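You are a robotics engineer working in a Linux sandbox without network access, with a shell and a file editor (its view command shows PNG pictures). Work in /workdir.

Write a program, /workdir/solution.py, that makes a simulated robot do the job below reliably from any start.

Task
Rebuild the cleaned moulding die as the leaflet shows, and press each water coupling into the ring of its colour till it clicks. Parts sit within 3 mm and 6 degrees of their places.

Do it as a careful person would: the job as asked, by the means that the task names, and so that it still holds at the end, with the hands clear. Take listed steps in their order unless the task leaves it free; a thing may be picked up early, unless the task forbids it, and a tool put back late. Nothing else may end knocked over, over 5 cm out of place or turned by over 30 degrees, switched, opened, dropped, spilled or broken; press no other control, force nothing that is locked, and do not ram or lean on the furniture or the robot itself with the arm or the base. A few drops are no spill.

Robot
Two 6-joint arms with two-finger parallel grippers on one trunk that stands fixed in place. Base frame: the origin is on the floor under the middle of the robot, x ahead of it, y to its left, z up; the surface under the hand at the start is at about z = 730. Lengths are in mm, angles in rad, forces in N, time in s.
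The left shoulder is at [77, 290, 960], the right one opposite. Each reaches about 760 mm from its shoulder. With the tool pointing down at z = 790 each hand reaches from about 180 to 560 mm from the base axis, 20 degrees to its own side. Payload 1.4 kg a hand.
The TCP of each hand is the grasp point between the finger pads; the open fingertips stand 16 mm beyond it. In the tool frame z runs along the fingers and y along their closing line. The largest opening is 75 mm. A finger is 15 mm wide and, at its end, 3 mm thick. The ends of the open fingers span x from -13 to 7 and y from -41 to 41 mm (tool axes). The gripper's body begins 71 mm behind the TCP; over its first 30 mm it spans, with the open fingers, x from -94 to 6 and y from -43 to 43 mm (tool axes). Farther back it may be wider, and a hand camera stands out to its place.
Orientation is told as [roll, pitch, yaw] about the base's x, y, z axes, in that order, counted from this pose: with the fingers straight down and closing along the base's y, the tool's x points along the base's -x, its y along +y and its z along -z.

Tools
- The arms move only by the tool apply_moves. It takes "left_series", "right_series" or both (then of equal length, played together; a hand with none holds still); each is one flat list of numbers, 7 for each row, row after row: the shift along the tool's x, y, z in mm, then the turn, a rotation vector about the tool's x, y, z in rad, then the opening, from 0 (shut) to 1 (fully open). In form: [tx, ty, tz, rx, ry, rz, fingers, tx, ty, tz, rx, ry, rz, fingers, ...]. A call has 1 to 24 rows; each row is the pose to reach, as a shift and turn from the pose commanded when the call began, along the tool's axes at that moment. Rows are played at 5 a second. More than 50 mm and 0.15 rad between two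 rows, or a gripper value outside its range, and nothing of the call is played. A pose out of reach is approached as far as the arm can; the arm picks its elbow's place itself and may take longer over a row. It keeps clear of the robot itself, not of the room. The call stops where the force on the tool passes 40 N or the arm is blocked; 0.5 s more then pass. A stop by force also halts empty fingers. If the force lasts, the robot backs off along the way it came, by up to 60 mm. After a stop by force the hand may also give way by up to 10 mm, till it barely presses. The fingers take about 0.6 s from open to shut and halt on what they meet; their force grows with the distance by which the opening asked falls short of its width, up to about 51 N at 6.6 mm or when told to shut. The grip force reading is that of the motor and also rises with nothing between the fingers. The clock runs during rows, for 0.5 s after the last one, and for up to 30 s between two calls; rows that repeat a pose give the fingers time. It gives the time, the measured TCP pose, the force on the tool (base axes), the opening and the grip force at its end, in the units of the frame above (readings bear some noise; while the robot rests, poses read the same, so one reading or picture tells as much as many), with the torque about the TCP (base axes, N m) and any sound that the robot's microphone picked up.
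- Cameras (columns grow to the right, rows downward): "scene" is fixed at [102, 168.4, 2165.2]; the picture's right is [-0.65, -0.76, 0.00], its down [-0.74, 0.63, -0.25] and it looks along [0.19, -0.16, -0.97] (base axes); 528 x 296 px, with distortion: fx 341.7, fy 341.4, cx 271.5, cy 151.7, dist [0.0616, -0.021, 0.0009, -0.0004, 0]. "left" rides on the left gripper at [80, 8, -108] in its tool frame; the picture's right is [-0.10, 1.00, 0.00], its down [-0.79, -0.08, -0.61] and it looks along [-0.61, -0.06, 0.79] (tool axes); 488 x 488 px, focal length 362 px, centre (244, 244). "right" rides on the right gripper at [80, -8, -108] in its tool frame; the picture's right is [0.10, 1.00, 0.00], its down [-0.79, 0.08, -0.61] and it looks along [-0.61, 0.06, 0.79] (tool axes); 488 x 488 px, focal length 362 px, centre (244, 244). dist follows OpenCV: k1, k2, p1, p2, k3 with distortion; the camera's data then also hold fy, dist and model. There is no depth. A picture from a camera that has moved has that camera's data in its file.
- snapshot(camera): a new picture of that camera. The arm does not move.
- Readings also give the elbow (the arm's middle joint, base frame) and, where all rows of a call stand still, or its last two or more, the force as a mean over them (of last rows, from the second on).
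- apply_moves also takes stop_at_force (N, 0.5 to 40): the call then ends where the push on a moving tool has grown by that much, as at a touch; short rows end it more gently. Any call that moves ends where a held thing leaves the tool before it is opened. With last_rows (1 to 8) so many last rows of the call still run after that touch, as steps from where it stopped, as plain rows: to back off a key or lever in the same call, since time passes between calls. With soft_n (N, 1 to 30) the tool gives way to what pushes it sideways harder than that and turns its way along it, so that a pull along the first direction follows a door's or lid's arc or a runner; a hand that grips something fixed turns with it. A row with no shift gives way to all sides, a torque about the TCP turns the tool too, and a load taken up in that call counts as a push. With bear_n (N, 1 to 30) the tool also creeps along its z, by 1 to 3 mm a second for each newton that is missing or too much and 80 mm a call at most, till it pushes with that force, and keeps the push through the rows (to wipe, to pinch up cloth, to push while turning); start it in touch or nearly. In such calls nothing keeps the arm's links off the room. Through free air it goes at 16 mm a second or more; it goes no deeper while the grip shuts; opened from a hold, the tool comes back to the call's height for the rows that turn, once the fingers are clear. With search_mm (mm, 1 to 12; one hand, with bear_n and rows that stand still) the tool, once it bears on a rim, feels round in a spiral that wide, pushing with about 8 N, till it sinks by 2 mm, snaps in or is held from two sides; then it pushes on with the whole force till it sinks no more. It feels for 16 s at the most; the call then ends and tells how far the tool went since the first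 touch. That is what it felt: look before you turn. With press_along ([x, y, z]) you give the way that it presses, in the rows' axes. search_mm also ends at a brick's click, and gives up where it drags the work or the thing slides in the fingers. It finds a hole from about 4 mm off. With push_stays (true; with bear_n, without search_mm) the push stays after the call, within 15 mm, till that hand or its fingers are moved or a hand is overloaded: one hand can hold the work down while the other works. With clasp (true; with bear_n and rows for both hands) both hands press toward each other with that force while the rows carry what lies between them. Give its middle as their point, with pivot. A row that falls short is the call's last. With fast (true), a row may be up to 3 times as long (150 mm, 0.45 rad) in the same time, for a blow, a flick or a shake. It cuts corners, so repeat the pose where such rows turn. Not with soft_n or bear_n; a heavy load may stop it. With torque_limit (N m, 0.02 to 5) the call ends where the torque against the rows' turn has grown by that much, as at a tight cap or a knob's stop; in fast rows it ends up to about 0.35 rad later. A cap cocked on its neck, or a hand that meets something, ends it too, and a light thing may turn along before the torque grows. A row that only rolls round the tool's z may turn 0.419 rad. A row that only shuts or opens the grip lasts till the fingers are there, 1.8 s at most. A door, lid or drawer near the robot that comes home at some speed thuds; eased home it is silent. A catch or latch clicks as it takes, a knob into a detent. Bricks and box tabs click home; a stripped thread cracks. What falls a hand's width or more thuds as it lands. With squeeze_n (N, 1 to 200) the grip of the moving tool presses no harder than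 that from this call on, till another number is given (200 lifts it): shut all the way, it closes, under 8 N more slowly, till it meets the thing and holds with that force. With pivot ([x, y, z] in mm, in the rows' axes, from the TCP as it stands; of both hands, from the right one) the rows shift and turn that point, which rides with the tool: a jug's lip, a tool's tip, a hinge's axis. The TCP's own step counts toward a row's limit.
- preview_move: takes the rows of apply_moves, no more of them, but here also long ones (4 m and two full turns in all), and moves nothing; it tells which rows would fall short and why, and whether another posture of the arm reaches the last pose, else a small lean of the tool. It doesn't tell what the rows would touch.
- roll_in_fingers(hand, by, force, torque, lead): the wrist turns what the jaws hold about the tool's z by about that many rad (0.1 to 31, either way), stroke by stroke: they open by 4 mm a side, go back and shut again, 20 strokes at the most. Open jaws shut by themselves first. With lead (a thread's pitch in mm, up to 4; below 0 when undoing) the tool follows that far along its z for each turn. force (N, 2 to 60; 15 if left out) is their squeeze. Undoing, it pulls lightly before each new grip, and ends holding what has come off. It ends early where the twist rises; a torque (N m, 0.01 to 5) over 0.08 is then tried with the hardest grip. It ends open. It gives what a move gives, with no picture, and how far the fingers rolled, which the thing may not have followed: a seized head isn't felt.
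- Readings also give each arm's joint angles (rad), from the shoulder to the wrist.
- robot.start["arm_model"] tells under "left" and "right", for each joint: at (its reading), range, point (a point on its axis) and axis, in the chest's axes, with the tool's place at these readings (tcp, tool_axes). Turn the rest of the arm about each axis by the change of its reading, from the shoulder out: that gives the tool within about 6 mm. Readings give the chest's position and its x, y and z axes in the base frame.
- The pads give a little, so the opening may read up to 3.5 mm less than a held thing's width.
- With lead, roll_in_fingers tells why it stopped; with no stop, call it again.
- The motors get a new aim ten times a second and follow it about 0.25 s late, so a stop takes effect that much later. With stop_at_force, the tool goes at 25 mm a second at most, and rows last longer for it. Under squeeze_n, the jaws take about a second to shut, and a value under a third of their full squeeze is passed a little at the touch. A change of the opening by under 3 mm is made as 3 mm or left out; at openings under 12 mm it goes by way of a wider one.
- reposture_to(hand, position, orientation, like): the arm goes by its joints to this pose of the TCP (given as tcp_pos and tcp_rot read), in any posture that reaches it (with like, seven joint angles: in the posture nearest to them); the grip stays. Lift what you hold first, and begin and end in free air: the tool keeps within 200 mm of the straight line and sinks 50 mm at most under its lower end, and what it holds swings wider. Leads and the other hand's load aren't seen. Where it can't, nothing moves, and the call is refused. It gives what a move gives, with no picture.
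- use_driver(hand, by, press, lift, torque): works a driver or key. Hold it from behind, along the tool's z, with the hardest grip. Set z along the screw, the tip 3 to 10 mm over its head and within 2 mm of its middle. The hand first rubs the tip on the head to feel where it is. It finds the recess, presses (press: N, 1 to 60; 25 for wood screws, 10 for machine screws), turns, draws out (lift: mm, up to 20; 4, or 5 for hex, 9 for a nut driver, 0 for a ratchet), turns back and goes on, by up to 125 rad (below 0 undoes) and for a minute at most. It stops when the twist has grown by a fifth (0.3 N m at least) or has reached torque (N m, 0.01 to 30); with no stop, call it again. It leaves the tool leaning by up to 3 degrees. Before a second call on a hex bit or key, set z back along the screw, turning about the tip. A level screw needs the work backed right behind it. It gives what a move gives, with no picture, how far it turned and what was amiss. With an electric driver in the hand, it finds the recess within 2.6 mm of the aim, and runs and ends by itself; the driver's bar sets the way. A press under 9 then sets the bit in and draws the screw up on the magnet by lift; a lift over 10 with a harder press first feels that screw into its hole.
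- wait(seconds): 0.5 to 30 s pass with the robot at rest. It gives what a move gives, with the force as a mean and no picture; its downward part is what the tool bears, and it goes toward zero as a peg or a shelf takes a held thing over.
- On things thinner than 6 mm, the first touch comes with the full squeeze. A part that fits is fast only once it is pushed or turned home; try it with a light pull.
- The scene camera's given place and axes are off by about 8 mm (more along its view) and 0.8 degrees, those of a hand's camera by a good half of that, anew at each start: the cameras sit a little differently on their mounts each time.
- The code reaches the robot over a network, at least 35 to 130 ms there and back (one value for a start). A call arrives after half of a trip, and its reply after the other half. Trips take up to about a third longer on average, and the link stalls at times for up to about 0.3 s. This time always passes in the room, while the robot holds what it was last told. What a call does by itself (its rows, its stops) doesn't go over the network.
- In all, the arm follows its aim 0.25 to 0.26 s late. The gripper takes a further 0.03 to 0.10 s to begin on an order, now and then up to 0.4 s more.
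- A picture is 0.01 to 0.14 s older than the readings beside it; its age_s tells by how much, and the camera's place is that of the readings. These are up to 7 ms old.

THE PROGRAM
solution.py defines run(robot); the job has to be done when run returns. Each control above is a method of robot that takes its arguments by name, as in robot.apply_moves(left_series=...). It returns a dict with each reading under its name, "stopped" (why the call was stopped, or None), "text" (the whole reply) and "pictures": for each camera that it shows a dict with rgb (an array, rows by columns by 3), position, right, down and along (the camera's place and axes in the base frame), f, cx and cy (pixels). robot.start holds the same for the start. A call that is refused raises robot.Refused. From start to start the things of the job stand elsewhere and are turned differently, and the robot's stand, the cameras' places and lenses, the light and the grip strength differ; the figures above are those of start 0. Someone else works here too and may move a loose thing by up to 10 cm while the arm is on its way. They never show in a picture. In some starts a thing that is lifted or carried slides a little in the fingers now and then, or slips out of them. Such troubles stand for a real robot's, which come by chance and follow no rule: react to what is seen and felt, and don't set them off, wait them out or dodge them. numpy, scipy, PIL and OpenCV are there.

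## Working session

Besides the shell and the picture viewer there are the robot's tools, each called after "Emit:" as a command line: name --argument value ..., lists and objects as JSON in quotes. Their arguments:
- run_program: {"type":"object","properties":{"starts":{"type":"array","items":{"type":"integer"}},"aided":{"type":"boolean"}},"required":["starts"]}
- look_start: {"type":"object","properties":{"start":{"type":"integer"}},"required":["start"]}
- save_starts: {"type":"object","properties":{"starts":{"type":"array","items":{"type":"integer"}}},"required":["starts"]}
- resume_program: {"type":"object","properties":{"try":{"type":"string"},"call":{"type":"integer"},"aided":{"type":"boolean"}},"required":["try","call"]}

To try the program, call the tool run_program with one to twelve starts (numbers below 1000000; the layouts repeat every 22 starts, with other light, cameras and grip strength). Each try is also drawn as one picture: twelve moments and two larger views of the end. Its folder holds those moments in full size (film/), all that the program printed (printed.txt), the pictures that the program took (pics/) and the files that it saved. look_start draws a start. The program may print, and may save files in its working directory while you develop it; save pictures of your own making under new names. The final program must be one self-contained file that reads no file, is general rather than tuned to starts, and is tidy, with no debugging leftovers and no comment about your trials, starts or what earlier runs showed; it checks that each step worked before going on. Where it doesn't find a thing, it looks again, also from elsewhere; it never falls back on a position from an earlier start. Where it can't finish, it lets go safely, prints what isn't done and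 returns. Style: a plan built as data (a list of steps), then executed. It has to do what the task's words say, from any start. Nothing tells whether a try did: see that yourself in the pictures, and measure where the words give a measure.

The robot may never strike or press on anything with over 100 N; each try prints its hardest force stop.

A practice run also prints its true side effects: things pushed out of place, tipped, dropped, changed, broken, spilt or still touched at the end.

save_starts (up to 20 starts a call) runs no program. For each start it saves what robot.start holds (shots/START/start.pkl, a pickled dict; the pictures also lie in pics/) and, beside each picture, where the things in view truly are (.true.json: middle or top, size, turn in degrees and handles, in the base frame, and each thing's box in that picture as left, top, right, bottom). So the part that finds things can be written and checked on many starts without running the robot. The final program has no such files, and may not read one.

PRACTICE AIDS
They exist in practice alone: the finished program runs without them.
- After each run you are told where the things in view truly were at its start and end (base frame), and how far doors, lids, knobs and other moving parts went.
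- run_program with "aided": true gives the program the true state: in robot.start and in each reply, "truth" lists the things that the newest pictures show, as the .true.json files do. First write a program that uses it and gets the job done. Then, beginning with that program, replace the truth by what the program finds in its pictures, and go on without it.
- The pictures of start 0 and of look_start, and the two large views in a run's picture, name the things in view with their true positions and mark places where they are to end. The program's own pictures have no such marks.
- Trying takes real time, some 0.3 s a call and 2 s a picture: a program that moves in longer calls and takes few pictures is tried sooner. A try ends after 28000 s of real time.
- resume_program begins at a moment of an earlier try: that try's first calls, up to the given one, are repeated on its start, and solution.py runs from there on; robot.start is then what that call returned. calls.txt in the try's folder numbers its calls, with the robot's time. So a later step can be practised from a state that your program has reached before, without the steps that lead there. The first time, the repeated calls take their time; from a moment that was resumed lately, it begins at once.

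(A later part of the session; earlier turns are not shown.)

```bash
cd /workdir && cat src/l_job.py src/k_bench.py
```

```text
# -------------------------------------------------------------------- the job

@dataclass(frozen=True)
class Step:
    """A part goes depth mm deep into the hole at (x, y), whose mouth is at the given height."""

    name: str
    x: float
    y: float
    depth: float
    mouth: float = 0.0
    click: bool = False


PLAN = [*(Step(f"{metal} insert", 0, y, 15) for metal, y in (("copper", 60), ("steel", 0), ("brass", -60))),
        *(Step("short core pin", -12, y, 15, 15) for y in (-60, 0, 60)),
        *(Step("tall core pin", 12, y, 15, 15) for y in (-60, 0, 60)),
        *(Step("lock block", 0, y, 15) for y in (108, -108)),
        Step("sprue bush", -54, 0, 18),
        *(Step(f"{colour} water coupling", x, y, 12, click=True) for colour, x, y in RINGS),
        *(Step("thick guide pillar" if r > 8 else "guide pillar", x, y, 20) for x, y, r in PILLAR_HOLES)]

# Views of the die that calibrate an arm: distance, heading, lean and roll of the hand.
FIRST_LOOKS = [(400, 0.3, 0.3, 0), (300, 1.1, 0.1, 0.25), (280, 0.5, 0.55, 0), (290, -0.8, 0.1, -0.3),
               (270, -0.5, 0.5, 0.3), (280, 0.2, -0.15, 0), (280, 1.0, 0.3, -0.35)]
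TIPS = np.array([1.0, 0, 10])


def unexplored():
    """Heights that allow for anything on the bench and for the leaflet behind it."""
    x, y = (corner + np.arange(size) for corner, size in zip(Heights.CORNER, Heights.SIZE))
    leaflet = np.minimum(TABLE + (x[:, None] - 115) * 1.96, 230) * (np.abs(y) < 330)
    return Heights(np.maximum(45, leaflet).astype(np.float32))


class Job:
    def __init__(self, robot):
        self.base = frame(p=[-428, -20, TABLE - BENCH_HEIGHT])
        self.arms = [Arm(robot, side, self.base) for side in ("left", "right")]
        self.bench, self.active, self.views = Bench(), self.arms[1], []
        self.explored = False

    # Getting about

    def heights(self, without=None):
        return self.bench.heights(without) if self.explored else unexplored()

    def park(self):
        arm, self.active = self.active, None
        if arm:
            arm.go(arm.cal.base @ frame(tool_axes(0.5 * arm.sign, 0.1), [280, 470 * arm.sign, 930]), self.heights())

    def go(self, arm, tool, load=None):
        """Moves an arm to a frame, with the other one out of its way; False if no way is found."""
        if self.active is not arm:
            self.park()
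        self.active = arm
        return arm.go(tool, self.heights(load.part), load.points) if load else arm.go(tool, self.heights())

    # Looking

    def calibrate(self, arm):
        """Learns from pictures of the die where the arm and its camera truly are."""
        arm.cal.base, views, target = self.base, [], 15 * arm.sign * EY
        for distance, heading, lean, roll in FIRST_LOOKS * 2:
            if len(arm.cal.samples) == len(FIRST_LOOKS):
                break
            tools = viewpoints(arm, target, distance + steps(-40, 40, 40), self.heights(), steps(-0.2, 0.6, 0.1),
                               [roll * arm.sign], 30 if views else 45)
            wanted = tool_axes(arm.radial(target) + heading * arm.sign, lean, roll * arm.sign)
            unlike = norm(turn_of(tools[:, :3, :3] @ wanted.T))
            unlike += np.abs(norm(apply(tools, arm.cal.mount()[:3, 3]) - target) - distance) / 200
            if not any(self.go(arm, tool) for tool in tools[np.argsort(unlike)[:4]]):
                continue
            view = arm.look()
            guess, covariance = view.camera, find_die(view)
            if covariance is None:
                continue
            if not self.views + views:
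                error, spot = view.camera @ inv(guess), view.ground(view.lens.centre, 0)
                arm.cal.base = (frame(turn(turn_of(error[:3, :3]) * EZ), spot)
                                @ frame(p=-apply(inv(error), spot) * [1, 1, 0]) @ self.base)
            arm.cal.learn(*view.readings, view.camera, covariance)
            views.append(view)
        if len(views) < 4:
            raise Trouble(f"the {arm.side} camera does not find the die")
        fingers = View(np.mean([view.rgb for view in views], 0), arm.lens, arm.cal.mount(), np.ones(arm.lens.size, np.float32))
        covariance = align_camera(fingers, finger_outline(), (8, 5, 3, 2, 2), (3, 0.01))[2]
        arm.cal.learn_mount(fingers.camera, covariance)
        self.base = arm.cal.foot(arm.cal.x)
        return views

    def look_over(self, arm, x, y, count, distances):
        """Pictures of the bench at these spots, from many sides."""
        spots = np.c_[x, y, 0 * x]
        spots[:, 2] = self.bench.ground.at(spots) + 10
        tools = viewpoints(arm, spots[::len(spots) // 35 + 1], distances, self.heights())
        return [self.bench.look(arm) for tool in tour(arm, tools, spots, self.bench.heights(), count) if self.go(arm, tool)]

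    def survey(self):
        """Calibrates both arms and finds all the parts."""
        for arm in self.arms:
            views = self.calibrate(arm)
            x, y = combinations(np.arange(-220, 215, 30), np.arange(-30, 520, 30) * arm.sign)
            beside = (np.abs(x) > 80) | (np.abs(y) > 130)
            views += self.look_over(arm, x[beside], y[beside], 12, [270, 340])
            arm.cal.local = np.eye(4)
            for view in views:
                view.camera = arm.cal.tool(*view.readings) @ arm.cal.mount()
                self.bench.align(view, False, self.bench.things())
            balance(views)
            self.views += views
        bench = self.bench
        bench.furniture = find_furniture(self.views)
        bench.ground = bench.ground.plus(bench.furniture)
        bench.loose = Search(self.views, bench.things(), [-226, -540], [250, 540]).find([step.name for step in PLAN])
        self.explored = True

    def search_near(self, arm, spot, lost):
        """Looks afresh at the bench round a spot, where a part is no longer as it was."""
        bench, reach = self.bench, 130
        x, y = combinations(*[c + steps(-reach, reach, 26) for c in spot[:2]])
        near = (np.hypot(x - spot[0], y - spot[1]) < reach) & (x > -230) & (x < 215)
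        views = self.look_over(arm, x[near], y[near], 6, [220, 290])
        bench.loose.remove(lost)
        found = Search(views, bench.things(), np.maximum(spot[:2] - reach - 20, [-230, -600]), spot[:2] + reach + 20).find([lost.name])
        bench.loose += [part for part in found if part.merit > 0.5]

    # Carrying

    def clear_above(self, arm, tool, direction, least, load=None):
        """The nearest frame back along a direction at which the hand can shake without touching anything."""
        points = hand_points(arm.opening, arm.cal.mount())
        points = np.vstack([hand_points(load.width, arm.cal.mount()), load.points]) if load else points
        tools = shifted(tool, steps(least, least + 90, 3)[:, None] * direction)
        clear = self.heights(load and load.part).grown(6).headroom(apply(tools, points)) > 9
        return tools[clear.argmax() if clear.any() else -1]

    def take(self, part, move):
        """Picks a part up; None if it turns out not to be as the move assumes."""
        arm, before = move.arm, part.pose
        arm.opening = min(move.width + 2 * move.play, OPENING)
        hover = self.clear_above(arm, move.tool, way_out(move.tool), 25)
        if not self.go(arm, hover):
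            raise Trouble(f"no way to the {part.name}")
        if not self.bench.confirm(part, self.bench.look(arm)):
            self.search_near(arm, part.middle, part)
            return None
        if norm(difference(part.pose, before) * [1, 1, 1, 20, 20, 20]) > 3.5:
            return None
        hover, tool = part.pose @ inv(before) @ np.array([hover, move.tool])
        arm.settle(hover, TIPS)
        arm.slide(tool, 4)
        for _ in range(2):
            if norm(arm.miss(TIPS)) > 1.5:
                arm.make_up(np.r_[arm.miss(TIPS), 0, 0, 0])
                arm.play([arm.posture] * 2)
        shift = apply(inv(arm.tool), part.middle) - move.held[:3, 3]
        load = Load(part, shifted(move.held, shift * [1, 0, 1]), move.width)
        arm.grip(0, 3)
        if not -4.5 < arm.gap - move.width < 2.5:
            arm.grip(move.width + 2 * move.play)
            arm.slide(hover, 8)
            return None
        arm.point = load.held[:3, 3]
        arm.play([arm.posture] * 2, weight(part.shape))
        arm.slide(shifted(tool, (hover[2, 3] - tool[2, 3]) * EZ), 6)
        return load

    def choose_put(self, arm, load, places, room):
        """The place and the tool's frame there that suit the way a part is held; it may be let go early."""
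        grips, options = Grips([load.held], [load.width], [0]), []
        for place in places:
            i, early = combinations(np.arange(len(place.poses)), [0, 1.5, 3] + [5, 8] * (place.depth > 0))
            poses = shifted(place.poses[i], early[:, None] * EZ)
            tools = poses @ inv(load.held)
            risks = rate(arm, poses, grips, room)[0][:, 0] + place.putting(grips)[i, 0] + 0.12 * early
            risks += 0.15 * np.abs(arm.cal.joints(tools) - arm.posture).max(1)
            options.append((risks.min(), place, tools[risks.argmin()]))
        return min(options, key=lambda option: option[0])

    def bring(self, arm, load, place):
        """Brings a part to rest just above a place: (the place, the tool's frame there)."""
        room, part = self.bench.room(load.part), load.part
        for looks in range(5):
            risk, place, tool = self.choose_put(arm, load, [place], room)
            if np.isinf(risk):
                risk, place, tool = self.choose_put(arm, load, stages(part.shape, self.bench.things(part)), room)
            if np.isinf(risk):
                raise Trouble(f"no place for the {part.name} as it is held")
            hover = self.clear_above(arm, tool, EZ, place.depth + 9, load)
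            off = difference(hover, arm.tool)
            if looks and norm(off[:2]) < 5 and norm(off[3:]) < 0.08 or looks == 4:
                break
            if looks and norm(off[:2]) < 15 and norm(off[3:]) < 0.2:
                arm.slide(shifted(hover, max(arm.aim[2, 3] - hover[2, 3], 0) * EZ))
            elif not self.go(arm, shifted(hover, max(70 - (hover @ arm.cal.mount())[2, 3], 0) * EZ), load):
                raise Trouble(f"no way with the {part.name}")
            load.measure(arm, self.bench.look(arm, load))
        arm.settle(hover, load.tip)
        return place, tool

    def enter(self, arm, load, tool, depth):
        """Feels a part into the mouth of a hole; whether it went in."""
        mouth, entry = apply(tool, load.tip)[2] + depth, shifted(tool, (depth - 8) * EZ)
        arm.slide(entry, 3)
        for radius in (2.5, 4, 5.5, 7, 0):
            if apply(arm.tool, load.tip)[2] < mouth - 3.8:
                return True
            ring = circle(0, 0, -1.5, radius, 10)[0]
            arm.play(arm.cal.joints(shifted(entry, np.vstack([ring, ring[:1], [0, 0, -1.5]]))))
        return False

    def press(self, arm, tool):
        """Pushes straight down, harder and harder, till it clicks."""
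        clicked = False
        for force in (8, 14, 20, 26, 32):
            clicked = clicked or "click" in arm.play([arm.posture] * 4, -force)
        arm.play([arm.posture] * 10, 0.0)
        return clicked

    def put(self, arm, load, place, click):
        """Puts a part down and lets go: the place that it went to."""
        wanted = place
        place, tool = self.bring(arm, load, place)
        if place.depth and not place.slack:
            if not self.enter(arm, load, tool, place.depth):
                arm.slide(shifted(tool, (place.depth + 9) * EZ))
                return None
        arm.slide(shifted(tool, -2 * EZ), 3)
        arm.play([arm.posture] * 3, -1.0 if place.depth else 0.0)
        if click and place is wanted:
            self.press(arm, tool)
        load.part.pose = shifted(tool @ load.held, (place.pose[2, 3] - (tool @ load.held)[2, 3]) * EZ) if not place.slack else place.pose
        arm.grip(load.width + 10, 3)
        arm.play([arm.posture], 0.0)
        arm.slide(self.clear_above(arm, tool, way_out(tool), 30), 6)
        arm.play([arm.posture])
        return place

    # The steps

    def seat(self, step):
        """The place at which a step's part belongs; a pin's hole is where its insert has come to lie."""
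        shape, spot = SHAPES[step.name], np.array([step.x, step.y, step.mouth], float)
        for part in self.bench.fitted:
            holes = [apply(part.pose, [x, y, part.shape.half[2]]) for x, y, _ in getattr(part.shape, "holes", ())]
            spot = next((hole for hole in holes if norm(hole - spot) < 4), spot)
        return Place(shape, frame(p=spot + (shape.half[2] - step.depth) * EZ), step.depth)

    def choose_move(self, name, seat):
        """The part of this name that is easiest to bring to a seat, and its first move."""
        bench, options = self.bench, []
        for staged in (False, True):
            for part in [part for part in bench.loose if part.name == name]:
                between = stages(part.shape, bench.things(part)) if staged else []
                move = first_move(self.arms, part, [seat], between, bench.room(part))
                options += [(part, move)] if move else []
            if any(move.risk < 1.7 for _, move in options):
                break
        return min(options, key=lambda option: option[1].risk, default=(None, None))

    def fit(self, step):
        """Carries out one step; whether its part is seen in its place."""
        bench, seat = self.bench, self.seat(step)
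        for _ in range(10):
            part, move = self.choose_move(step.name, seat)
            if not move:
                return False
            try:
                load = self.take(part, move)
                if not load:
                    continue
                place = None
                for _ in range(3):
                    place = place or self.put(move.arm, load, move.place, step.click and move.place is seat)
                if not place:
                    raise Trouble(f"the {part.name} does not go in")
            except Trouble as trouble:
                print(trouble)
                return None
            view = bench.look(move.arm)
            if place is seat:
                height = bench.standing_out(part, seat, view)
                if height is not None and height < 2:
                    bench.loose.remove(part)
                    bench.fitted.append(part)
                    return True
                if height is None:
                    self.search_near(move.arm, part.middle, part)
            elif not bench.confirm(part, view):
                self.search_near(move.arm, part.middle, part)
        return False


def run(robot):
    job = Job(robot)
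    job.survey()
    for step in PLAN:
        done = job.fit(step)
        if not done:
            print("not done:", step.name)
        if done is None:
            return
    job.park()


# ------------------------------------------------------ keeping track of things

class Bench:
    """What is known of the things on the bench."""

    def __init__(self):
        self.furniture, self.loose, self.fitted = [], [], []
        self.ground = Heights.table().plus([BOARD, DIE] + RACKS)

    def things(self, without=None):
        return [DIE] + RACKS + self.furniture + [part for part in self.loose + self.fitted if part is not without]

    def heights(self, without=None):
        return self.ground.plus([part for part in self.loose + self.fitted if part is not without])

    def room(self, without=None):
        return Room(self.ground.plus(self.fitted), [part for part in self.loose if part is not without])

    def align(self, view, roughly, blockers):
        """Sets a view's camera right by the landmarks in it: (points matched, covariance)."""
        guess = view.camera
        reaches, spread = ((8, 6, 4, 3, 2, 2), (3.0, 0.01)) if roughly else ((3, 2, 2), (0.7, 0.002))
        count, share, covariance = align_camera(view, landmarks([part.middle for part in self.fitted]), reaches, spread, blockers)
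        if count > 60 and share > 0.55:
            return count, covariance
        view.camera = guess
        return 0, None

    def look(self, arm, load=None):
        """Takes a picture, and corrects the arm's calibration by it."""
        arm.cal.local = np.eye(4)
        view, blockers = arm.look(), self.things(load and load.part)
        if load:
            self.align(view, True, blockers + [Thing(load.part.shape, arm.tool @ load.held)])
        else:
            count, covariance = self.align(view, True, blockers)
            if count:
                arm.cal.learn(*view.readings, view.camera, covariance)
            if count < 150:
                view.camera = arm.tool @ arm.cal.mount()
                self.align(view, False, blockers)
        arm.cal.local = view.camera @ inv(arm.tool @ arm.cal.mount())
        return view

    def confirm(self, part, view):
        """Whether a view shows a loose part about where it should be; if so, its pose is set right."""
        others, upright = self.things(part), isinstance(part.shape, Turned) and part.pose[2, 2] > 0.995
        x, y = combinations(steps(-6, 6, 1), steps(-6, 6, 1))
        turns = about(EZ, [0] if upright else steps(-0.3, 0.3, 0.075))
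        seen, share = best_fit(part, view, others, turns, np.c_[x, y, 0 * x], [4, 4, 0.4, 0.012, 0.012, 0.1])
        if share > 0.5:
            part.pose = seen
        return share > 0.5

    def standing_out(self, part, place, view):
        """How far a part that was put in a hole is above its place, or None if it is not seen there."""
        shifts = steps(-2, place.depth + 1, 0.7)[:, None] * EZ
        seen, share = best_fit(part, view, self.things(part), np.eye(3)[None], shifts, [0.5, 0.5, 3, 0.015, 0.015, 0.02])
        if share < 0.5:
            return None
        part.pose = seen
        return seen[2, 3] - place.pose[2, 3]


def best_fit(thing, view, others, turns, shifts, spread):
    """The better of two fits, from the thing's pose and from the best of a scan: (pose, share of edges seen)."""
    fits = []
    for pose in (thing.pose, scan(thing, [view], others, turns, shifts)):
        trial = Thing(thing.shape, pose)
        count, share, _ = fit_thing(trial, [view], others, (5, 4, 3, 2, 2), spread)
        fits.append((trial.pose, share * min(1, count / 30)))
    return max(fits, key=lambda fit: fit[1])


class Load:
    """A part in a hand: its frame in tool axes, and the width at which it is held."""

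    def __init__(self, part, held, width):
        self.part, self.held, self.width = part, held, width

    @property
    def points(self):
        return apply(self.held, self.part.shape.skin(6.0))

    @property
    def tip(self):
        return apply(self.held, -self.part.shape.half[2] * EZ)

    def measure(self, arm, view):
        """Finds how the part sits between the fingers; False if the view does not show it."""
        mount = arm.cal.mount()
        close = View(view.rgb, arm.lens, mount, arm.lens.free(mount, arm.gap, True))
        x, z = combinations(steps(-4, 4, 1), steps(-2, 2, 2))
        held, share = best_fit(Thing(self.part.shape, self.held), close, [], about(EY, steps(-0.1, 0.1, 0.05)),
                               np.c_[x, 0 * x, z], [2.5, 0.4, 1.2, 0.01, 0.04, 0.01])
        if share > 0.45:
            self.held = held
        return share > 0.45
```

```bash
cd /workdir && cat src/j_grips.py src/i_look.py src/d_bench.py src/d_parts.py src/e_hand.py dev_tail.py mk.sh dv.py
```

```text
# --------------------------------------------------------- choosing the grips
# Risks are rough numbers that add up; 1 is about as bad as two more moves of a part.

class Grips:
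    """Ways to hold a part: its frames in tool axes, each with its width and its risk."""

    def __init__(self, poses, widths, risks):
        self.poses, self.widths, self.risks = np.asarray(poses), np.asarray(widths), np.asarray(risks)


def held_poses(shape):
    """Frames of a shape between the fingers."""
    swings = about(EY, np.arange(48) * np.pi / 24)
    if isinstance(shape, Box):
        faces = np.concatenate([about(EZ, [0, np.pi / 2]), about(EX, [np.pi / 2, -np.pi / 2])])
        k, face, x, z = combinations(np.arange(0, 48, 2), np.arange(4), np.arange(-7, 10, 4), np.arange(6, 23, 2.5))
        return frame(swings[k] @ DOWN @ faces[face], np.c_[x, 0 * x, z])
    depths = np.array([11.5, 10, 8, 4.5])
    k, level, z = combinations(np.arange(-18, 19), steps(3 - shape.half[2], shape.half[2] - 2, 3.5), depths)
    sideways = frame(swings[k] @ DOWN, np.c_[0 * z + 0.5, 0 * z, z]) @ frame(p=-level[:, None] * EZ)
    endways = [frame(turn(side * EX * np.pi / 2), [0.5, 0, z]) for side in (-1, 1) for z in depths]
    return np.concatenate([sideways, endways])


@functools.cache
def grips_of(shape):
    """The grips in which the pads bear well on a shape."""
    skin, found = shape.skin(1.3 if isinstance(shape, Turned) else 2.5), []
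    for pose in held_poses(shape):
        x, y, z = (points := apply(pose, skin)).T
        between = (x < FINGER_FRONT + 1.5) & (z < FINGER_TIP + 1.5) & (x > finger_back(z) - 1.5)
        width = 2 * np.abs(y[between]).max(initial=0)
        bite = np.min([6.7 - x, 14.1 - z, x + np.minimum(12 - z / 2, 9), z + 15], 0)
        touched = (np.abs(y) > width / 2 - 0.3) & (bite > 0)
        if touched.sum() > 3 and width < 60 and z.min() > -45:
            span = norm(points[touched].std(0) * [1, 0, 1])
            offset = points[touched].mean(0) * [1, 0, 1] - pose[:3, 3]
            risk = (2.5 * np.exp(-min(bite[touched].max(), 5.5) / 1.3) + 1.5 * np.exp(-span / 1.3)
                    + 0.03 * norm(cross(offset, pose[:3, 2])) + 0.004 * norm(offset))
            if risk < 0.9:
                found.append((pose, width, risk))
    return Grips(*zip(*found))


def levelled(pose):
    """A round part's pose, spun so that its y axis is level."""
    axis = pose[:3, 2]
    side = unit(cross(EZ, axis) if abs(axis[2]) < 0.9999 else cross(axis, EX))
    return frame(np.c_[cross(side, axis), side, axis], pose[:3, 3])


class Place:
    """Where a part rests, depth mm deep in a hole, and the poses in which a hand may have it there.

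    From a slack hole a part may be let go aslant: it rights itself.
    """

    def __init__(self, shape, pose, depth=0.0, risk=0.0, spins=48, slack=False):
        self.shape, self.pose, self.depth, self.slack = shape, pose, depth, slack
        origin, spins = (pose, 2) if isinstance(shape, Box) else (levelled(pose), spins)
        spin, tilt = combinations(np.arange(spins) * 2 * np.pi / spins, [0, 0.13, 0.26] if slack else [0])
        mouth = frame(p=(depth - shape.half[2]) * EZ)
        aslant = shifted(mouth @ frame(about(EY, tilt)), shape.half[0] * tilt[:, None] * EZ) @ inv(mouth)
        self.poses, self.risks, self.exact = origin @ frame(about(EZ, spin)) @ aslant, risk + 1.2 * tilt, tilt == 0

    def putting(self, grips):
        """What putting a part here adds to the risk; a leaning hand's camera sees a tight hole badly."""
        lean = np.arccos(np.clip(-slants(self.poses, grips)[2], -1, 1))
        return self.risks[:, None] + 3 * np.maximum(lean - 0.45, 0) * (self.depth > 0 and not self.slack)


class Room:
    """What a hand has to keep clear of: fixed things, and loose ones, which fall at a touch."""

    RADII = (0, 2, 4, 7, 11)
    WEIGHTS = np.array([0.1, 0.35, 0.12, 0.04, 0.0, 1.0, 1.3, 0.6, 0.2, 0.05])
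    SOFTNESS = np.repeat([1.0, 2.5], 5)

    def __init__(self, fixed, loose):
        self.heights = fixed.plus(loose)
        maps = fixed, Heights(np.full_like(fixed.cells, 3 * TABLE)).plus(loose)
        self.cells = np.stack([heights.grown(r).cells.ravel() for heights in maps for r in self.RADII], -1)

    def headroom(self, tools, points):
        """For each frame and each map: how far the lowest of the points is above what stands near it."""
        rows = np.float32(shifted(tools, np.r_[0.5 - Heights.CORNER, 0])[:, :3].transpose(1, 2, 0))
        x, y, z = np.float32(np.c_[points, np.ones(len(points))]) @ rows
        under = self.cells.take(x.astype(np.int32) * np.int32(Heights.SIZE[1]) + y.astype(np.int32), 0, mode="clip")
        return np.subtract(z[..., None], under, out=under).min(0)

    def risk(self, headroom):
        risk = np.exp(-np.maximum(headroom, 0) / self.SOFTNESS) @ self.WEIGHTS
        return np.where(headroom[..., [0, 5]].min(-1) < 0, np.inf, risk)


def way_out(tools):
    """The direction nearest to straight up in which the open fingers slide off a part."""
    closing = tools[..., :3, 1]
    return unit(EZ - closing * closing[..., 2:])


def slants(poses, grips):
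    """For each pose of a part and each grip: how steeply the tool's x, y and z axes rise."""
    return [poses[:, 2, :3] @ grips.poses[:, axis, :3].T for axis in range(3)]


def rate(arm, poses, grips, room, plays=(5,)):
    """For each pose of a part and each grip: the risk of having the hand there, and the best play of the fingers."""
    risks, best_play = np.full((2, len(poses), len(grips.poses)), np.inf)
    back, roll, up = slants(poses, grips)
    pairs, body = np.argwhere((up < -0.36) & (np.abs(roll) < 0.45) & (back < 0.6)), body_points(arm.cal.mount())
    for chunk in np.array_split(pairs, len(pairs) // 2000 + 1):
        tools = poses[chunk[:, 0]] @ inv(grips.poses[chunk[:, 1]])
        keep = room.headroom(tools, np.vstack([[0, 0, 12], body[::7] - 4 * EZ]))[:, 0] > 0
        keep[keep] = arm.can_reach(tools[keep], 0.03)
        keep[keep] = arm.can_reach(shifted(tools[keep], 45 * EZ), 0.02)
        (i, k), tools = chunk[keep].T, tools[keep]

        def fingers(play, lift=0):
            aside, above = tools[:, :3, 1] * (grips.widths[k, None] / 2 + play), lift * way_out(tools)
            return np.minimum(*[room.headroom(shifted(tools, side * aside + above), FINGER * [1, side, 1])
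                                for side in (-1, 1)])

        shut, lifts = room.headroom(tools, body) - 4, [0]
        if len(plays) > 1:
            shut, lifts = np.minimum(shut, fingers(0)), [0, 15]
        options = [room.risk(np.min([shut] + [fingers(play, lift) for lift in lifts], 0)) + 2 * np.exp(-play / 1.6)
                   for play in plays]
        posture = 0.6 * np.exp((0.03 - arm.cal.margin(tools)) / 0.06) + 0.6 * (1 + up[i, k]) + 2 * roll[i, k] ** 2
        risks[i, k], best_play[i, k] = np.min(options, 0) + posture, np.array(plays)[np.argmin(options, 0)]
    return risks, best_play


def resting_turns(shape):
    """The ways in which a shape may be laid down between two grips."""
    if isinstance(shape, Turned):
        return turn(EY * np.pi / 2)[None]
    return np.concatenate([about(EX, np.arange(3) * np.pi / 2), turn(EY * np.pi / 2)[None]])


def stages(shape, things):
    """Free places where a part can wait: on the mat before the die, or in a hole."""
    x, y, heading, k = combinations([-165, -125], np.arange(-150, 151, 60), np.arange(24) * np.pi / 12,
                                    np.arange(len(resting_turns(shape))))
    poses = frame(about(EZ, heading) @ resting_turns(shape)[k], np.c_[x, y, 0 * x])
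    poses = shifted(poses, (MAT - apply(poses, shape.corners)[..., 2].min(1))[:, None] * EZ)
    places = [Place(shape, pose, risk=0.1, spins=2) for pose in poses]
    if isinstance(shape, Turned):
        stem = shape.z[shape.r.argmax()] + shape.half[2]
        places += [Place(shape, pose, min(stem, 12), 0.3, 24) for pose in racked(shape)]
        places += [Place(shape, frame(p=[x, y, shape.half[2] - stem]), stem, 0.1, 24, slack=True)
                   for x, y, r in PILLAR_HOLES if shape.r[1] + 1.5 < r < shape.r.max() - 1]
    return [place for place in places if all(thing.distance(place.pose[:3, 3]) > shape.half[0] + 22 for thing in things)]


class Move:
    """One carry of a part: by which arm, in which grip, from which frame of the tool and to which place."""

    def __init__(self, arm, held, width, play, tool, place, risk):
        self.arm, self.held, self.width, self.play = arm, held, width, play
        self.tool, self.place, self.risk = tool, place, risk


CARRY = 0.5


def first_move(arms, part, goals, between, room):
    """The first of the least risky series of carries that brings a part to one of the goals, or None."""
    grips, start, places = grips_of(part.shape), Place(part.shape, part.pose), goals + between
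    poses, extra, exact = joined([(place.poses, place.putting(grips), place.exact) for place in places])
    firsts = np.cumsum([0] + [len(place.poses) for place in places[:-1]])
    picks = [rate(arm, start.poses, grips, room, (3, 5.5, 9)) for arm in arms]
    takes, puts = [], []
    for arm in arms:
        risks = rate(arm, poses, grips, room)[0]
        takes.append(np.minimum.reduceat(np.where(exact[:, None], risks, np.inf), firsts) + grips.risks + CARRY)
        puts.append(np.minimum.reduceat(risks + extra, firsts))
    takes, puts = np.array(takes), np.array(puts)
    rest = np.r_[np.zeros(len(goals)), np.full(len(between), np.inf)]
    for _ in range(3):
        rest = np.minimum(rest, (takes + (puts + rest[:, None]).min(1, keepdims=True)).min((0, 2)))
    onward = puts + rest[:, None]
    total = np.array([risks for risks, _ in picks]) + (onward.min(1) + grips.risks + CARRY)[:, None]
    a, i, k = np.unravel_index(total.argmin(), total.shape)
    if np.isinf(total[a, i, k]):
        return None
    return Move(arms[a], grips.poses[k], grips.widths[k], picks[a][1][i, k], start.poses[i] @ inv(grips.poses[k]),
                places[onward[a, :, k].argmin()], total[a, i, k])


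# ---------------------------------------------------------- where to look from

def viewpoints(arm, targets, distances, heights, leans=(-0.25, 0.0, 0.25, 0.5), rolls=(0.0,), room=25):
    """Tool frames in reach and clear of things that put one of the targets before the fingertips."""
    targets = np.atleast_2d(targets)
    index, distance, yaw, lean, roll = combinations(np.arange(len(targets)), distances, np.linspace(-1.5, 1.5, 9), leans, rolls)
    axes, mount = tool_axes(arm.radial(targets[index]) + yaw, lean, roll), arm.cal.mount()
    spot = mount[:3, 3] + distance[:, None] * (mount[:3, :3] @ unit([0, -0.28, 1]))
    tools = frame(axes, targets[index] - (axes @ spot[..., None])[..., 0])
    tools = tools[arm.can_reach(tools, 0.1)]
    return tools[heights.headroom(apply(tools, hand_points(OPENING, mount)[::3])) > room]


def sight(arm, tools, points, heights):
    """For each frame and point: how sharply the camera would see it, and from which direction."""
    cameras = tools @ arm.cal.mount()
    local = apply(inv(cameras), points)
    rays = cameras[:, None, :3, 3] - points
    sharp = sample(arm.lens.free(arm.cal.mount(), OPENING), arm.lens.project(local * [1.08, 1.08, 1])) * (local[..., 2] > 60)
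    rays, distance = unit(rays), norm(rays)
    for along in (6, 14, 24, 36, 50, 70, 95):
        passing = points + along * rays
        sharp = sharp * (passing[..., 2] > heights.at(passing))
    return sharp * np.clip(rays[..., 2] * 2.5 - 0.5, 0, 1) * 250 / np.maximum(distance, 200), rays


def tour(arm, tools, points, heights, count, earlier=()):
    """Yields frames, one after the other, that add most to seeing the points from many sides."""
    sharp, rays = sight(arm, tools, points, heights)
    worth = sharp.copy()

    def discount(seen, directions):
        alike = np.exp(((rays * directions).sum(-1) - 1) / 0.09)
        worth[:] *= 1 - np.minimum(seen, 1) * (0.35 + 0.6 * alike)

    for view in earlier:
        discount(view.sees(points) * 250 / norm(view.eye - points), unit(view.eye - points))
    for _ in range(min(count, len(tools))):
        travel = np.abs(arm.cal.joints(tools) - arm.posture).max(1)
        best = np.argmax(worth.sum(1) * (1 - 0.06 * travel))
        yield tools[best]
        discount(sharp[best], rays[best])
        worth[best] = 0


# ------------------------------------------------------- the die and its bench
# The world frame is the die's: origin in the middle of its top, x towards the rings, z up.

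BENCH_HEIGHT = 730.0
MAT, TABLE = -35.0, -43.0
RINGS = [("blue", 58, 60), ("red", 58, 20), ("red", 58, -20), ("blue", 58, -60)]
PILLAR_HOLES = [(x, y, 9.3 if x < 0 < y else 7.2) for x in (56, -56) for y in (108, -108)]
LABEL = (-61, -54)
LEAFLET_TILT = np.radians(60.3)


def standing(shape, x, y, z, name=""):
    return Thing(shape, frame(p=[x, y, z + shape.height / 2]), name)


DIE = standing(Box((160, 260, 35), "grey"), 0, 0, MAT)
BOARD = standing(Box((319, 840, 8), "mat"), -30, 0, TABLE)
STICKER = standing(Box((16, 114, 0.2), "white"), -178, 0, MAT)
RACKS = [standing(Box((86, 146, 16), "white", [(x, y, 3.7) for x in (-30, 30) for y in (-60, 0, 60)]), 20, 290, MAT),
         standing(Box((27, 177, 13), "white", [(0, y, 4.4) for y in (-75, -25, 25, 75)]), -20, -285, MAT),
         standing(Box((30, 30, 19), "white", [(0, 0, 5.9)]), -105, -215, MAT)]
RACKS += [standing(Box((2 * r + 18, 2 * r + 18, 21), "white", [(0, 0, r - 0.1)]), 60, y, MAT)
          for y, r in ((-210, 7), (-260, 7), (-310, 9), (-360, 7))]


def die_outline(filled=()):
    """The edges on the die's top, but for those of the places that are filled."""
    marks = [((0, y), rectangle(0, y, 0, 45, 45)) for y in (-60, 0, 60)]
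    marks += [((0, y), rectangle(0, y, 0, 33, 19, 4)) for y in (-108, 108)]
    marks += [((x, y), circle(x, y, 0, r)) for x, y, r in PILLAR_HOLES]
    marks += [((-54, 0), circle(-54, 0, 0, 6.3))]
    free = [edge for at, edge in marks if all(norm(np.subtract(at, f[:2])) > 8 for f in filled)]
    rings = [circle(x + 0.2, y, 0, 11.25, 20) for _, x, y in RINGS]
    return joined([rectangle(0, 0, 0, 160, 260), rectangle(*LABEL, 0, 18, 48)] + rings + free)


def top_edges(thing):
    x, y, z = thing.middle + thing.shape.half[2] * EZ
    rim = rectangle(x, y, z, *2 * thing.shape.half[:2], 6 + thing.shape.reach / 60)
    return joined([rim] + [circle(x + dx, y + dy, z, r, 12) for dx, dy, r in thing.shape.holes])


def landmarks(filled=()):
    return joined([die_outline(filled)] + [top_edges(thing) for thing in RACKS + [BOARD]])


def pin(length, colour):
    return Turned([(0, 2.3, colour), (1.8, 3.6, colour), (15, 3.6, colour), (15, 6, colour), (length - 4, 6, colour),
                   (length, 4.5, colour)])


def pillar(r):
    return Turned([(0, r - 1.5, "grey"), (1.6, r - 0.15, "grey"), (20, r - 0.15, "grey"), (20, r + 3.4, "grey"),
                   (24, r + 3.4, "grey"), (24, r + 1, "grey"), (66, r + 1, "grey"), (72, r - 1.5, "grey")])
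< truncated lines 292-307 >
..., "brass insert": insert("brass"), "steel insert": insert("grey"),
          "lock block": Box((31.5, 17.5, 29.8), "black", (), 1.9), "sprue bush": SPRUE,
          "blue water coupling": coupling("blue"), "red water coupling": coupling("red"),
          "guide pillar": pillar(7), "thick guide pillar": pillar(9),
          "tall core pin": pin(47, "black"), "short core pin": pin(33, "grey")}


def weight(shape):
    """Roughly, in newtons."""
    if isinstance(shape, Box):
        return 8e-5 * np.prod(2 * shape.half)
    return 8e-5 * np.pi * np.diff(shape.z) @ (shape.r[1:] * shape.r[:-1])


# ------------------------------------------------------------------ the hand
# In tool axes; y is counted outwards from the pad.

FINGER_EDGE = np.array([[6.7, 24.1, -54.3], [6.7, 6.9, -13.4], [6.7, 3.7, 4.7], [6.7, 2.0, 13.6], [5.5, -0.2, 14.1],
                        [-4.6, -0.25, 14.0], [-17.8, -0.05, 0.4], [-31.0, 0.2, -19.1], [-42.0, 0.0, -44.3]])
FINGER_TIP, FINGER_FRONT = 15.5, 7.0


def finger_back(z):
    """How far the blade of a finger spreads away from the camera."""
    return np.interp(z, [-44, -39, -28, 0, FINGER_TIP], [-95, -70, -50, -19, -4.5])


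def finger_points():
    points = []
    for z in (FINGER_TIP, 10, 3, -6, -17, -28, -39, -44, -55):
        thickness = np.interp(z, [-54, -13, 0, FINGER_TIP], [25, 7.5, 5.2, 3])
        for x in steps(finger_back(z), FINGER_FRONT, np.interp(z, [-44, 3], [15, 6])):
            points += [[x, y, z] for y in (0, thickness)]
    return np.array(points)


FINGER = finger_points()
PALM = np.column_stack(combinations(steps(-104, 14, 15), steps(-55, 55, 14), [-58]))
WRIST = np.column_stack(combinations([-110, -44, 22], [-65, 0, 65], [-110, -180, -250]))


def both_fingers(points, gap):
    return [(points + [0, gap / 2, 0]) * [1, side, 1] for side in (-1, 1)]


def body_points(mount):
    """Points on the outside of the gripper's body and its camera."""
    camera = apply(mount, np.column_stack(combinations([-16, 0, 16], [-16, 0, 16], [4, -28])))
    stalk = np.column_stack(combinations(steps(10, 80, 12), [-12, 12], [-118]))
    return np.vstack([PALM, WRIST, camera, stalk])


def hand_points(gap, mount):
    return np.vstack(both_fingers(FINGER, gap) + [body_points(mount)])


def finger_outline():
    edge = joined([line(a, b, 1.5) for a, b in zip(FINGER_EDGE, FINGER_EDGE[1:])])
    points, tangents = (column[edge[0][:, 2] > -36] for column in edge)
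    return np.vstack(both_fingers(points, OPENING)), np.vstack(both_fingers(tangents, 0))


def hand_cover(gap, front_only):
    """Patches, in tool axes, that together cover what the hand hides from its camera.

    Only the fingers' fronts can hide a part that is between them.
    """
    front = [[FINGER_FRONT, 0, z] for z in (14.3, -54)]
    tip, root = np.vstack([FINGER_EDGE[1:5], front]), np.vstack([FINGER_EDGE[:2], front[1], [7, 0, -13.4]])
    base = [[7, 26, -54], [7, 26, -75], [7, 0, -75], [7, 0, -54], [-20, 0, -75]]
    patches = [tip, root] + ([] if front_only else [np.vstack([FINGER_EDGE[4:], [[-42, 0, -70]], front]), base])
    rail = np.column_stack(combinations([-20, 14], [-70, 70], [-64, -85]))
    return [side for patch in patches for side in both_fingers(np.array(patch), gap)] + [rail]


# ===== dev tail
import pickle,time,glob,traceback,re
np.set_printoptions(precision=1,suppress=True,linewidth=200)
LOG=open('log.txt','w');SHEET=[];RECS=[];ST=dict(call=0,t=0,pic=0,tag='',job=None,step=0,truth=None);T0=time.time()
def note(*a): print(f"[{ST['call']} {ST['t']:.0f}s]",*a,file=LOG,flush=True)
class Spy:
    def __init__(s,r): s.r=r;s.start=r.start
    def __getattr__(s,n):
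        def f(**k):
            ST['call']+=1;r=getattr(s.r,n)(**k);ST['t']=r.get('time',ST['t'])
            if n=='snapshot': ST['pic']=ST['call'];ST['truth']=r.get('truth')
            t=r['text']
            if n=='preview_move':
                if 'fall short' in t: note('PREVIEW',t[:260].replace('\n',' '))
            elif r.get('stopped') or re.search('click|thud|sound|reach|crack',t): note('TEXT',n,r.get('stopped'),'|',' '.join(l for l in t.split('\n') if not re.match('(left|right)_|chest|time',l))[:300])
            ST['last']=r if n!='preview_move' and n!='snapshot' else ST.get('last')
            return r
        return f
def _crop(v,c,size,k):
    z=unit(c-v.eye);x=unit(cross(z,v.camera[:3,1]));y=cross(z,x);t=(np.arange(int(size*k))-size*k/2)/k
    im=cv2.remap(v.rgb,v.project(c+t[None,:,None]*x+t[:,None,None]*y).astype(np.float32),None,cv2.INTER_CUBIC)
    return (255*(im/255.)**.7).astype(np.uint8),lambda Q:np.c_[(d:=(Q-v.eye)*(norm(c-v.eye)/((Q-v.eye)@z))[:,None])@x,d@y]*k+size*k/2
def shot(thing,view,text):
    size=max(60,2.6*thing.shape.reach);im,to=_crop(view,thing.middle,size,160/size);im=cv2.resize(im,(160,160))
    for p in np.rint(to(thing.outline(view.eye)[0][::2])).astype(int):
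        if 0<=p[0]<160 and 0<=p[1]<160: im[p[1],p[0]]=(0,255,0)
    cv2.putText(im,text,(2,11),0,.38,(255,255,0));SHEET.append(im)
def wrapf(owner,name,after=None,before=None):
    f=owner[name] if isinstance(owner,dict) else getattr(owner,name)
    def g(*a,**k):
        b=before(*a,**k) if before else None
        r=f(*a,**k)
        if after: after(r,b,*a,**k)
        return r
    if isinstance(owner,dict): owner[name]=g
    else: setattr(owner,name,g)
def _bf(r,b,thing,view,*a):
    d=difference(r[0],thing.pose);note('  fit',ST['tag'],'pic',ST['pic'],f'share {r[1]:.2f}','d',d[:3],np.degrees(d[3:]),'at',r[0][:3,3]);shot(Thing(thing.shape,r[0]),view,f"{ST['pic']} {ST['tag']} {r[1]:.2f}")
    RECS.append(dict(tag=ST['tag'],pic=ST['pic'],camera=view.camera,prior=thing.pose,fit=r[0],share=r[1],name=next(n for n,s in SHAPES.items() if s is thing.shape),side=ST['job'].active.side,gap=ST['job'].active.gap,mount=ST['job'].active.cal.mount(),truth=ST['truth']))
wrapf(globals(),'best_fit',_bf)
for _o,_n,_t in ((Bench,'confirm','see'),(Bench,'standing_out','seat'),(Load,'measure','hand')): wrapf(_o,_n,before=lambda *a,_t=_t,**k:ST.update(tag=_t))
wrapf(Bench,'align',lambda r,b,s,v,rough,bl:ST['job'].explored and note('  align',rough,r[0],'moved',apply(v.camera@inv(b),g:=v.ground([244,200],0) if v.eye[2]>40 else v.eye)-g),lambda s,v,*a:v.camera)
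wrapf(Arm,'settle',lambda r,b,s,tool,p:note('  settled',s.miss(p),'calls',ST['call']-b),lambda *a:ST['call'])
wrapf(Arm,'slide',lambda r,b,s,tool,*a,**k:note('  slid to',tool[:3,3],'miss',s.miss(TIPS),'F',s.reading('wrist_force')))
wrapf(Arm,'grip',lambda r,b,s,o,*a,**k:note('  grip',round(o,1),'gap',s.gap,'N',s.reading('grip_force'),'miss',s.miss(TIPS)))
wrapf(Arm,'play',lambda r,b,s,p,force=None,**k:force is not None and force<-2 and note('  push',force,'miss',s.miss(TIPS),'F',s.reading('wrist_force'),'click' in r))
wrapf(Arm,'go',lambda r,*a,**k:r or note('  NO ROUTE',a[2][:3,3]))
wrapf(Job,'enter',lambda r,b,s,arm,load,tool,depth:note('  enter',r,'rings',ST['call']-b-1,'tip above bottom',(apply(arm.tool,load.tip)-apply(tool,load.tip)),'of',depth),lambda *a:ST['call'])
wrapf(Job,'take',lambda r,*a:note(' took',bool(r)),lambda s,p,m:note(' TAKE',p.name,p.middle,f"up{p.pose[2,2]:.2f} {m.arm.side} risk {m.risk:.2f} lean {np.arcsin(-m.tool[2,0]):+.2f} roll {m.tool[2,1]:+.2f} w{m.width:.0f}+{m.play:.0f} held",m.held[:3,3],'->',m.place.pose[:3,3],round(m.place.pose[2,2])))
wrapf(Job,'bring',lambda r,b,s,arm,load,place:note('  brought',r[0].pose[:3,3],f'lean {np.arcsin(-r[1][2,0]):+.2f}','early',round((r[1]@load.held)[2,3]-r[0].pose[2,3],1)))
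wrapf(Job,'search_near',lambda r,b,s,arm,spot,lost:note(' SEARCHED',lost.name,spot,[(p.middle.round(1).tolist(),round(float(getattr(p,'merit',0)),2)) for p in s.bench.loose if p.name==lost.name]))
def dump(job):
    T=lambda L:[(t.name,t.pose,2*t.shape.half) for t in L];b=job.bench
    return dict(step=ST['step'],call=ST['call'],t=ST['t'],loose=T(b.loose),fitted=T(b.fitted),furn=T(b.furniture),active=job.active and job.active.side,start={k:v for k,v in ST['start'].items()},
        arms=[dict(cal={k:v for k,v in vars(a.cal).items() if k!='chain'},gain=a.lens.gain,**{k:v for k,v in vars(a).items() if k not in('robot','cal','chain','lens','reply')}) for a in job.arms])
def restore(robot,c):
    now=robot.start;robot.start=c['start'];ST['start']=c['start'];job=Job(robot);b=job.bench;b.furniture=[Thing(Box(z,'grey'),p,n) for n,p,z in c['furn']];b.ground=b.ground.plus(b.furniture)
    b.loose,b.fitted=([Thing(SHAPES[n],p,n) for n,p,z in c[k]] for k in('loose','fitted'));job.explored=True;job.active=None
    for a,d in zip(job.arms,c['arms']):
        d=dict(d);vars(a.cal).update(d.pop('cal'));a.lens.gain=d.pop('gain');vars(a).update(d);a.reply=now if 'left_tcp_pos' in now else robot.wait(seconds=.5)
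        if a.side==c['active']: job.active=a
    ST.update(step=c['step'],call=c['call']);return job
def run(robot):
    robot=Spy(robot);res=[]
    try:
        if RESUME: job=ST['job']=restore(robot,pickle.load(open(RESUME,'rb')))
        else:
            ST['start']=dict(robot.start);job=ST['job']=Job(robot);job.survey()
            note('found',len(job.bench.loose),[(p.name,p.middle.round().tolist(),round(float(p.merit),2)) for p in job.bench.loose if p.merit<.66],'real',round(time.time()-T0))
        for i,step in enumerate(PLAN):
            if i<ST['step'] or ONLY and i not in ONLY: continue
            ST['step']=i;pickle.dump(dump(job),open(f"ck{i}_{ST['call']}.pkl",'wb'));note('STEP',i,step.name,step.x,step.y,'real',round(time.time()-T0))
            d=job.fit(step);res.append('+' if d else f'[{i}]');note('RESULT',d)
            if d is None: break
        job.park()
    except Exception:
        note(traceback.format_exc());print(traceback.format_exc()[-400:])
    print(''.join(res),'real',round(time.time()-T0))
    S=SHEET+[np.zeros((160,160,3),np.uint8)]*(-len(SHEET)%10)
    for k in range(0,len(S),60): cv2.imwrite(f'sheet{k//60}.jpg',np.vstack([np.hstack(S[i:i+10]) for i in range(k,min(k+60,len(S)),10)])[...,::-1])
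    pickle.dump(RECS,open('recs.pkl','wb'))
#!/bin/sh
# mk.sh 'ONLY list' 'RESUME path'
cd /workdir; { cat src/[a-w]_*.py; echo; echo "ONLY=${1:-None};RESUME=${2:-None}"; cat dev_tail.py; } > solution.py; python3 -m py_compile solution.py && (python3 -m pyflakes solution.py 2>/dev/null | head)
import glob as _g
for _f in sorted(_g.glob('/workdir/src/[a-w]_*.py')): exec(compile(open(_f).read(),_f,'exec'))
import pickle,tl,time,sys
from tl import save
np.set_printoptions(precision=3,suppress=True,linewidth=170)
def proj(T,P,f=361.6): d=apply(inv(T),P);return 244+f*d[...,:2]/d[...,2:]
def tile(ims,n):
    ims=list(ims);ims+=[ims[0]*0]*(-len(ims)%n);return np.vstack([np.hstack(ims[i:i+n]) for i in range(0,len(ims),n)])
def survey_of(s):
    S=pickle.load(open(sorted(_g.glob(f'/workdir/runs/*_start{s}/survey.pkl'))[-1],'rb'));V=[];LL={k:Lens(S['start']['pictures'][k]) for k in ('left','right')}
    for v in S['views']:
        lens=LL[v['side']];w=View(v['rgb'],lens,v['camera'],lens.free(v['mount'],v['gap']));w.side=v['side'];w.tag=v['tag'];V.append(w)
    S['cals']={}
    for side,(b,x,n) in S['cal'].items():
        c=Calibration(Chain(S['start'],side),n,b);c.x=x;S['cals'][side]=c
    d=np.mean([inv(c.foot(c.x))[:2,3] for c in S['cals'].values()],0);die=np.round((d-[28,20])/50)*50+[28,20];S['die']=die;S['d']=d
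    for t in S['truth']: t['p']=np.array(t['centre'],float)-[die[0],die[1],773]
    return S,V
def mosaic(V,z,x0,x1,y0,y1,k):
    xs=np.arange(x1,x0,-1/k);O=[];N=[]
    for i in range(0,len(xs),60):
        X,Y=np.meshgrid(xs[i:i+60],np.arange(y1,y0,-1/k),indexing='ij');P=np.stack([X,Y,0*X+z],-1).astype(np.float32);A=[];n=0
        for v in V:
            px=v.project(P).astype(np.float32);im=cv2.remap(v.rgb,px,None,cv2.INTER_LINEAR);ok=(cv2.remap(v.free,px,None,cv2.INTER_LINEAR)>.99)&(unit(v.eye-P)[...,2]>.55);im[~ok]=255;A.append(im);n=n+ok
        A=np.sort(np.array(A),0);O.append(np.take_along_axis(A,(np.maximum(n-1,0)//2)[None,...,None],0)[0]*(n>0)[...,None].astype(np.uint8));N.append(n)
    return np.vstack(O),np.vstack(N)
def crop(v,c,size=50,k=5,up=None):
    "view re-aimed at c; size mm across"
    z=unit(c-v.eye);u=EZ if up is None else up;x=unit(cross(z,u));y=cross(z,x);t=(np.arange(size*k)-size*k/2)/k
    P=c+t[None,:,None]*x+t[:,None,None]*y
    im=cv2.remap(v.rgb,v.project(P).astype(np.float32),None,cv2.INTER_CUBIC)
    def to(Q):
        d=Q-v.eye;d=d*(norm(c-v.eye)/(d@z))[:,None];return np.c_[d@x,d@y]*k+size*k/2
    return im,to
def dots(im,px,col=(0,255,0)):
    for p in np.rint(px).astype(int):
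        if 0<=p[0]<im.shape[1]-1 and 0<=p[1]<im.shape[0]-1: im[p[1]:p[1]+2,p[0]:p[0]+2]=col
    return im
def bright(im,g=.7): return (255*(im/255.)**g).astype(np.uint8)
def survey(s):
    S,V=survey_of(s);C,X=pickle.load(open(f'/workdir/cache/cam{s}.pkl','rb'))
    for v,c in zip(V,C): v.camera=c
    for k in X: balance([v for v in V if v.side==k])
    for k in X: S['cals'][k].x=X[k]
    S['truth']=[t for t in S['truth'] if any(k in t['name'] for k in ('insert','pin','pillar','lock b','sprue','coupling'))]
    return S,V
def true_pose(t,flip=0):
    return t['p']
def truth(s): return [Thing(SHAPES[n],p,n) for n,p in pickle.load(open(f'/workdir/cache/true{s}.pkl','rb'))]
def furniture(s): return [Thing(Box(z,'grey'),p,n) for n,z,p in pickle.load(open('/workdir/cache/furn.pkl','rb'))[s]]

def found(s): return [Thing(SHAPES[n],p,n) for n,p in pickle.load(open(f'/workdir/cache/found{s}.pkl','rb'))]
COL={"copper insert":(230,120,60),"brass insert":(220,200,60),"steel insert":(190,190,200),"lock block":(90,60,90),"sprue bush":(255,230,120),"blue water coupling":(60,110,255),"red water coupling":(255,50,50),"guide pillar":(160,255,160),"thick guide pillar":(40,200,40),"tall core pin":(255,0,255),"short core pin":(255,255,255)}
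def plan_view(things,furn,k=.7):
    H=Heights.table().plus([BOARD,DIE]+RACKS+furn);im=np.repeat(np.clip((H.cells-TABLE)*2+30,0,130)[...,None],3,2).astype(np.uint8)
    for t in things:
        m=Heights.table().plus([t]).cells>TABLE+.5;im[m]=COL[t.name]
    im=im[90:620,170:1260][::-1,::-1];return cv2.resize(im,None,fx=k,fy=k,interpolation=cv2.INTER_AREA)
def mkarms(s):
    S,V=survey(s);R=type('R',(),{'start':S['start']})();arms=[]
    for side in ('left','right'):
        a=Arm(R,side,S['cals'][side].base);a.cal=S['cals'][side];arms.append(a)
    return arms
SEATS=[("copper insert",0,60,0,15),("steel insert",0,0,0,15),("brass insert",0,-60,0,15)]+[("short core pin",-12,y,16.5,15) for y in (60,0,-60)]+[("tall core pin",12,y,23.5,15) for y in (60,0,-60)]+[("lock block",0,y,0,15) for y in (108,-108)]+[("sprue bush",-54,0,-2.5,18)]+[(c+" water coupling",x,y,7,12) for c,x,y in RINGS]+[(("thick " if r>8 else "")+"guide pillar",x,y,16,20) for x,y,r in PILLAR_HOLES]
def desc(m):
    z=m.tool[:3,2];return f"{m.arm.side[0]} r{m.risk:.2f} lean{np.arcsin(-m.tool[2,0]):+.2f} roll{m.tool[2,1]:+.2f} w{m.width:.0f}+{m.play:.0f} ->{m.place.pose[:3,3].round(0).astype(int).tolist()}{'^' if m.place.pose[2,2]>.9 else '_'}"
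```

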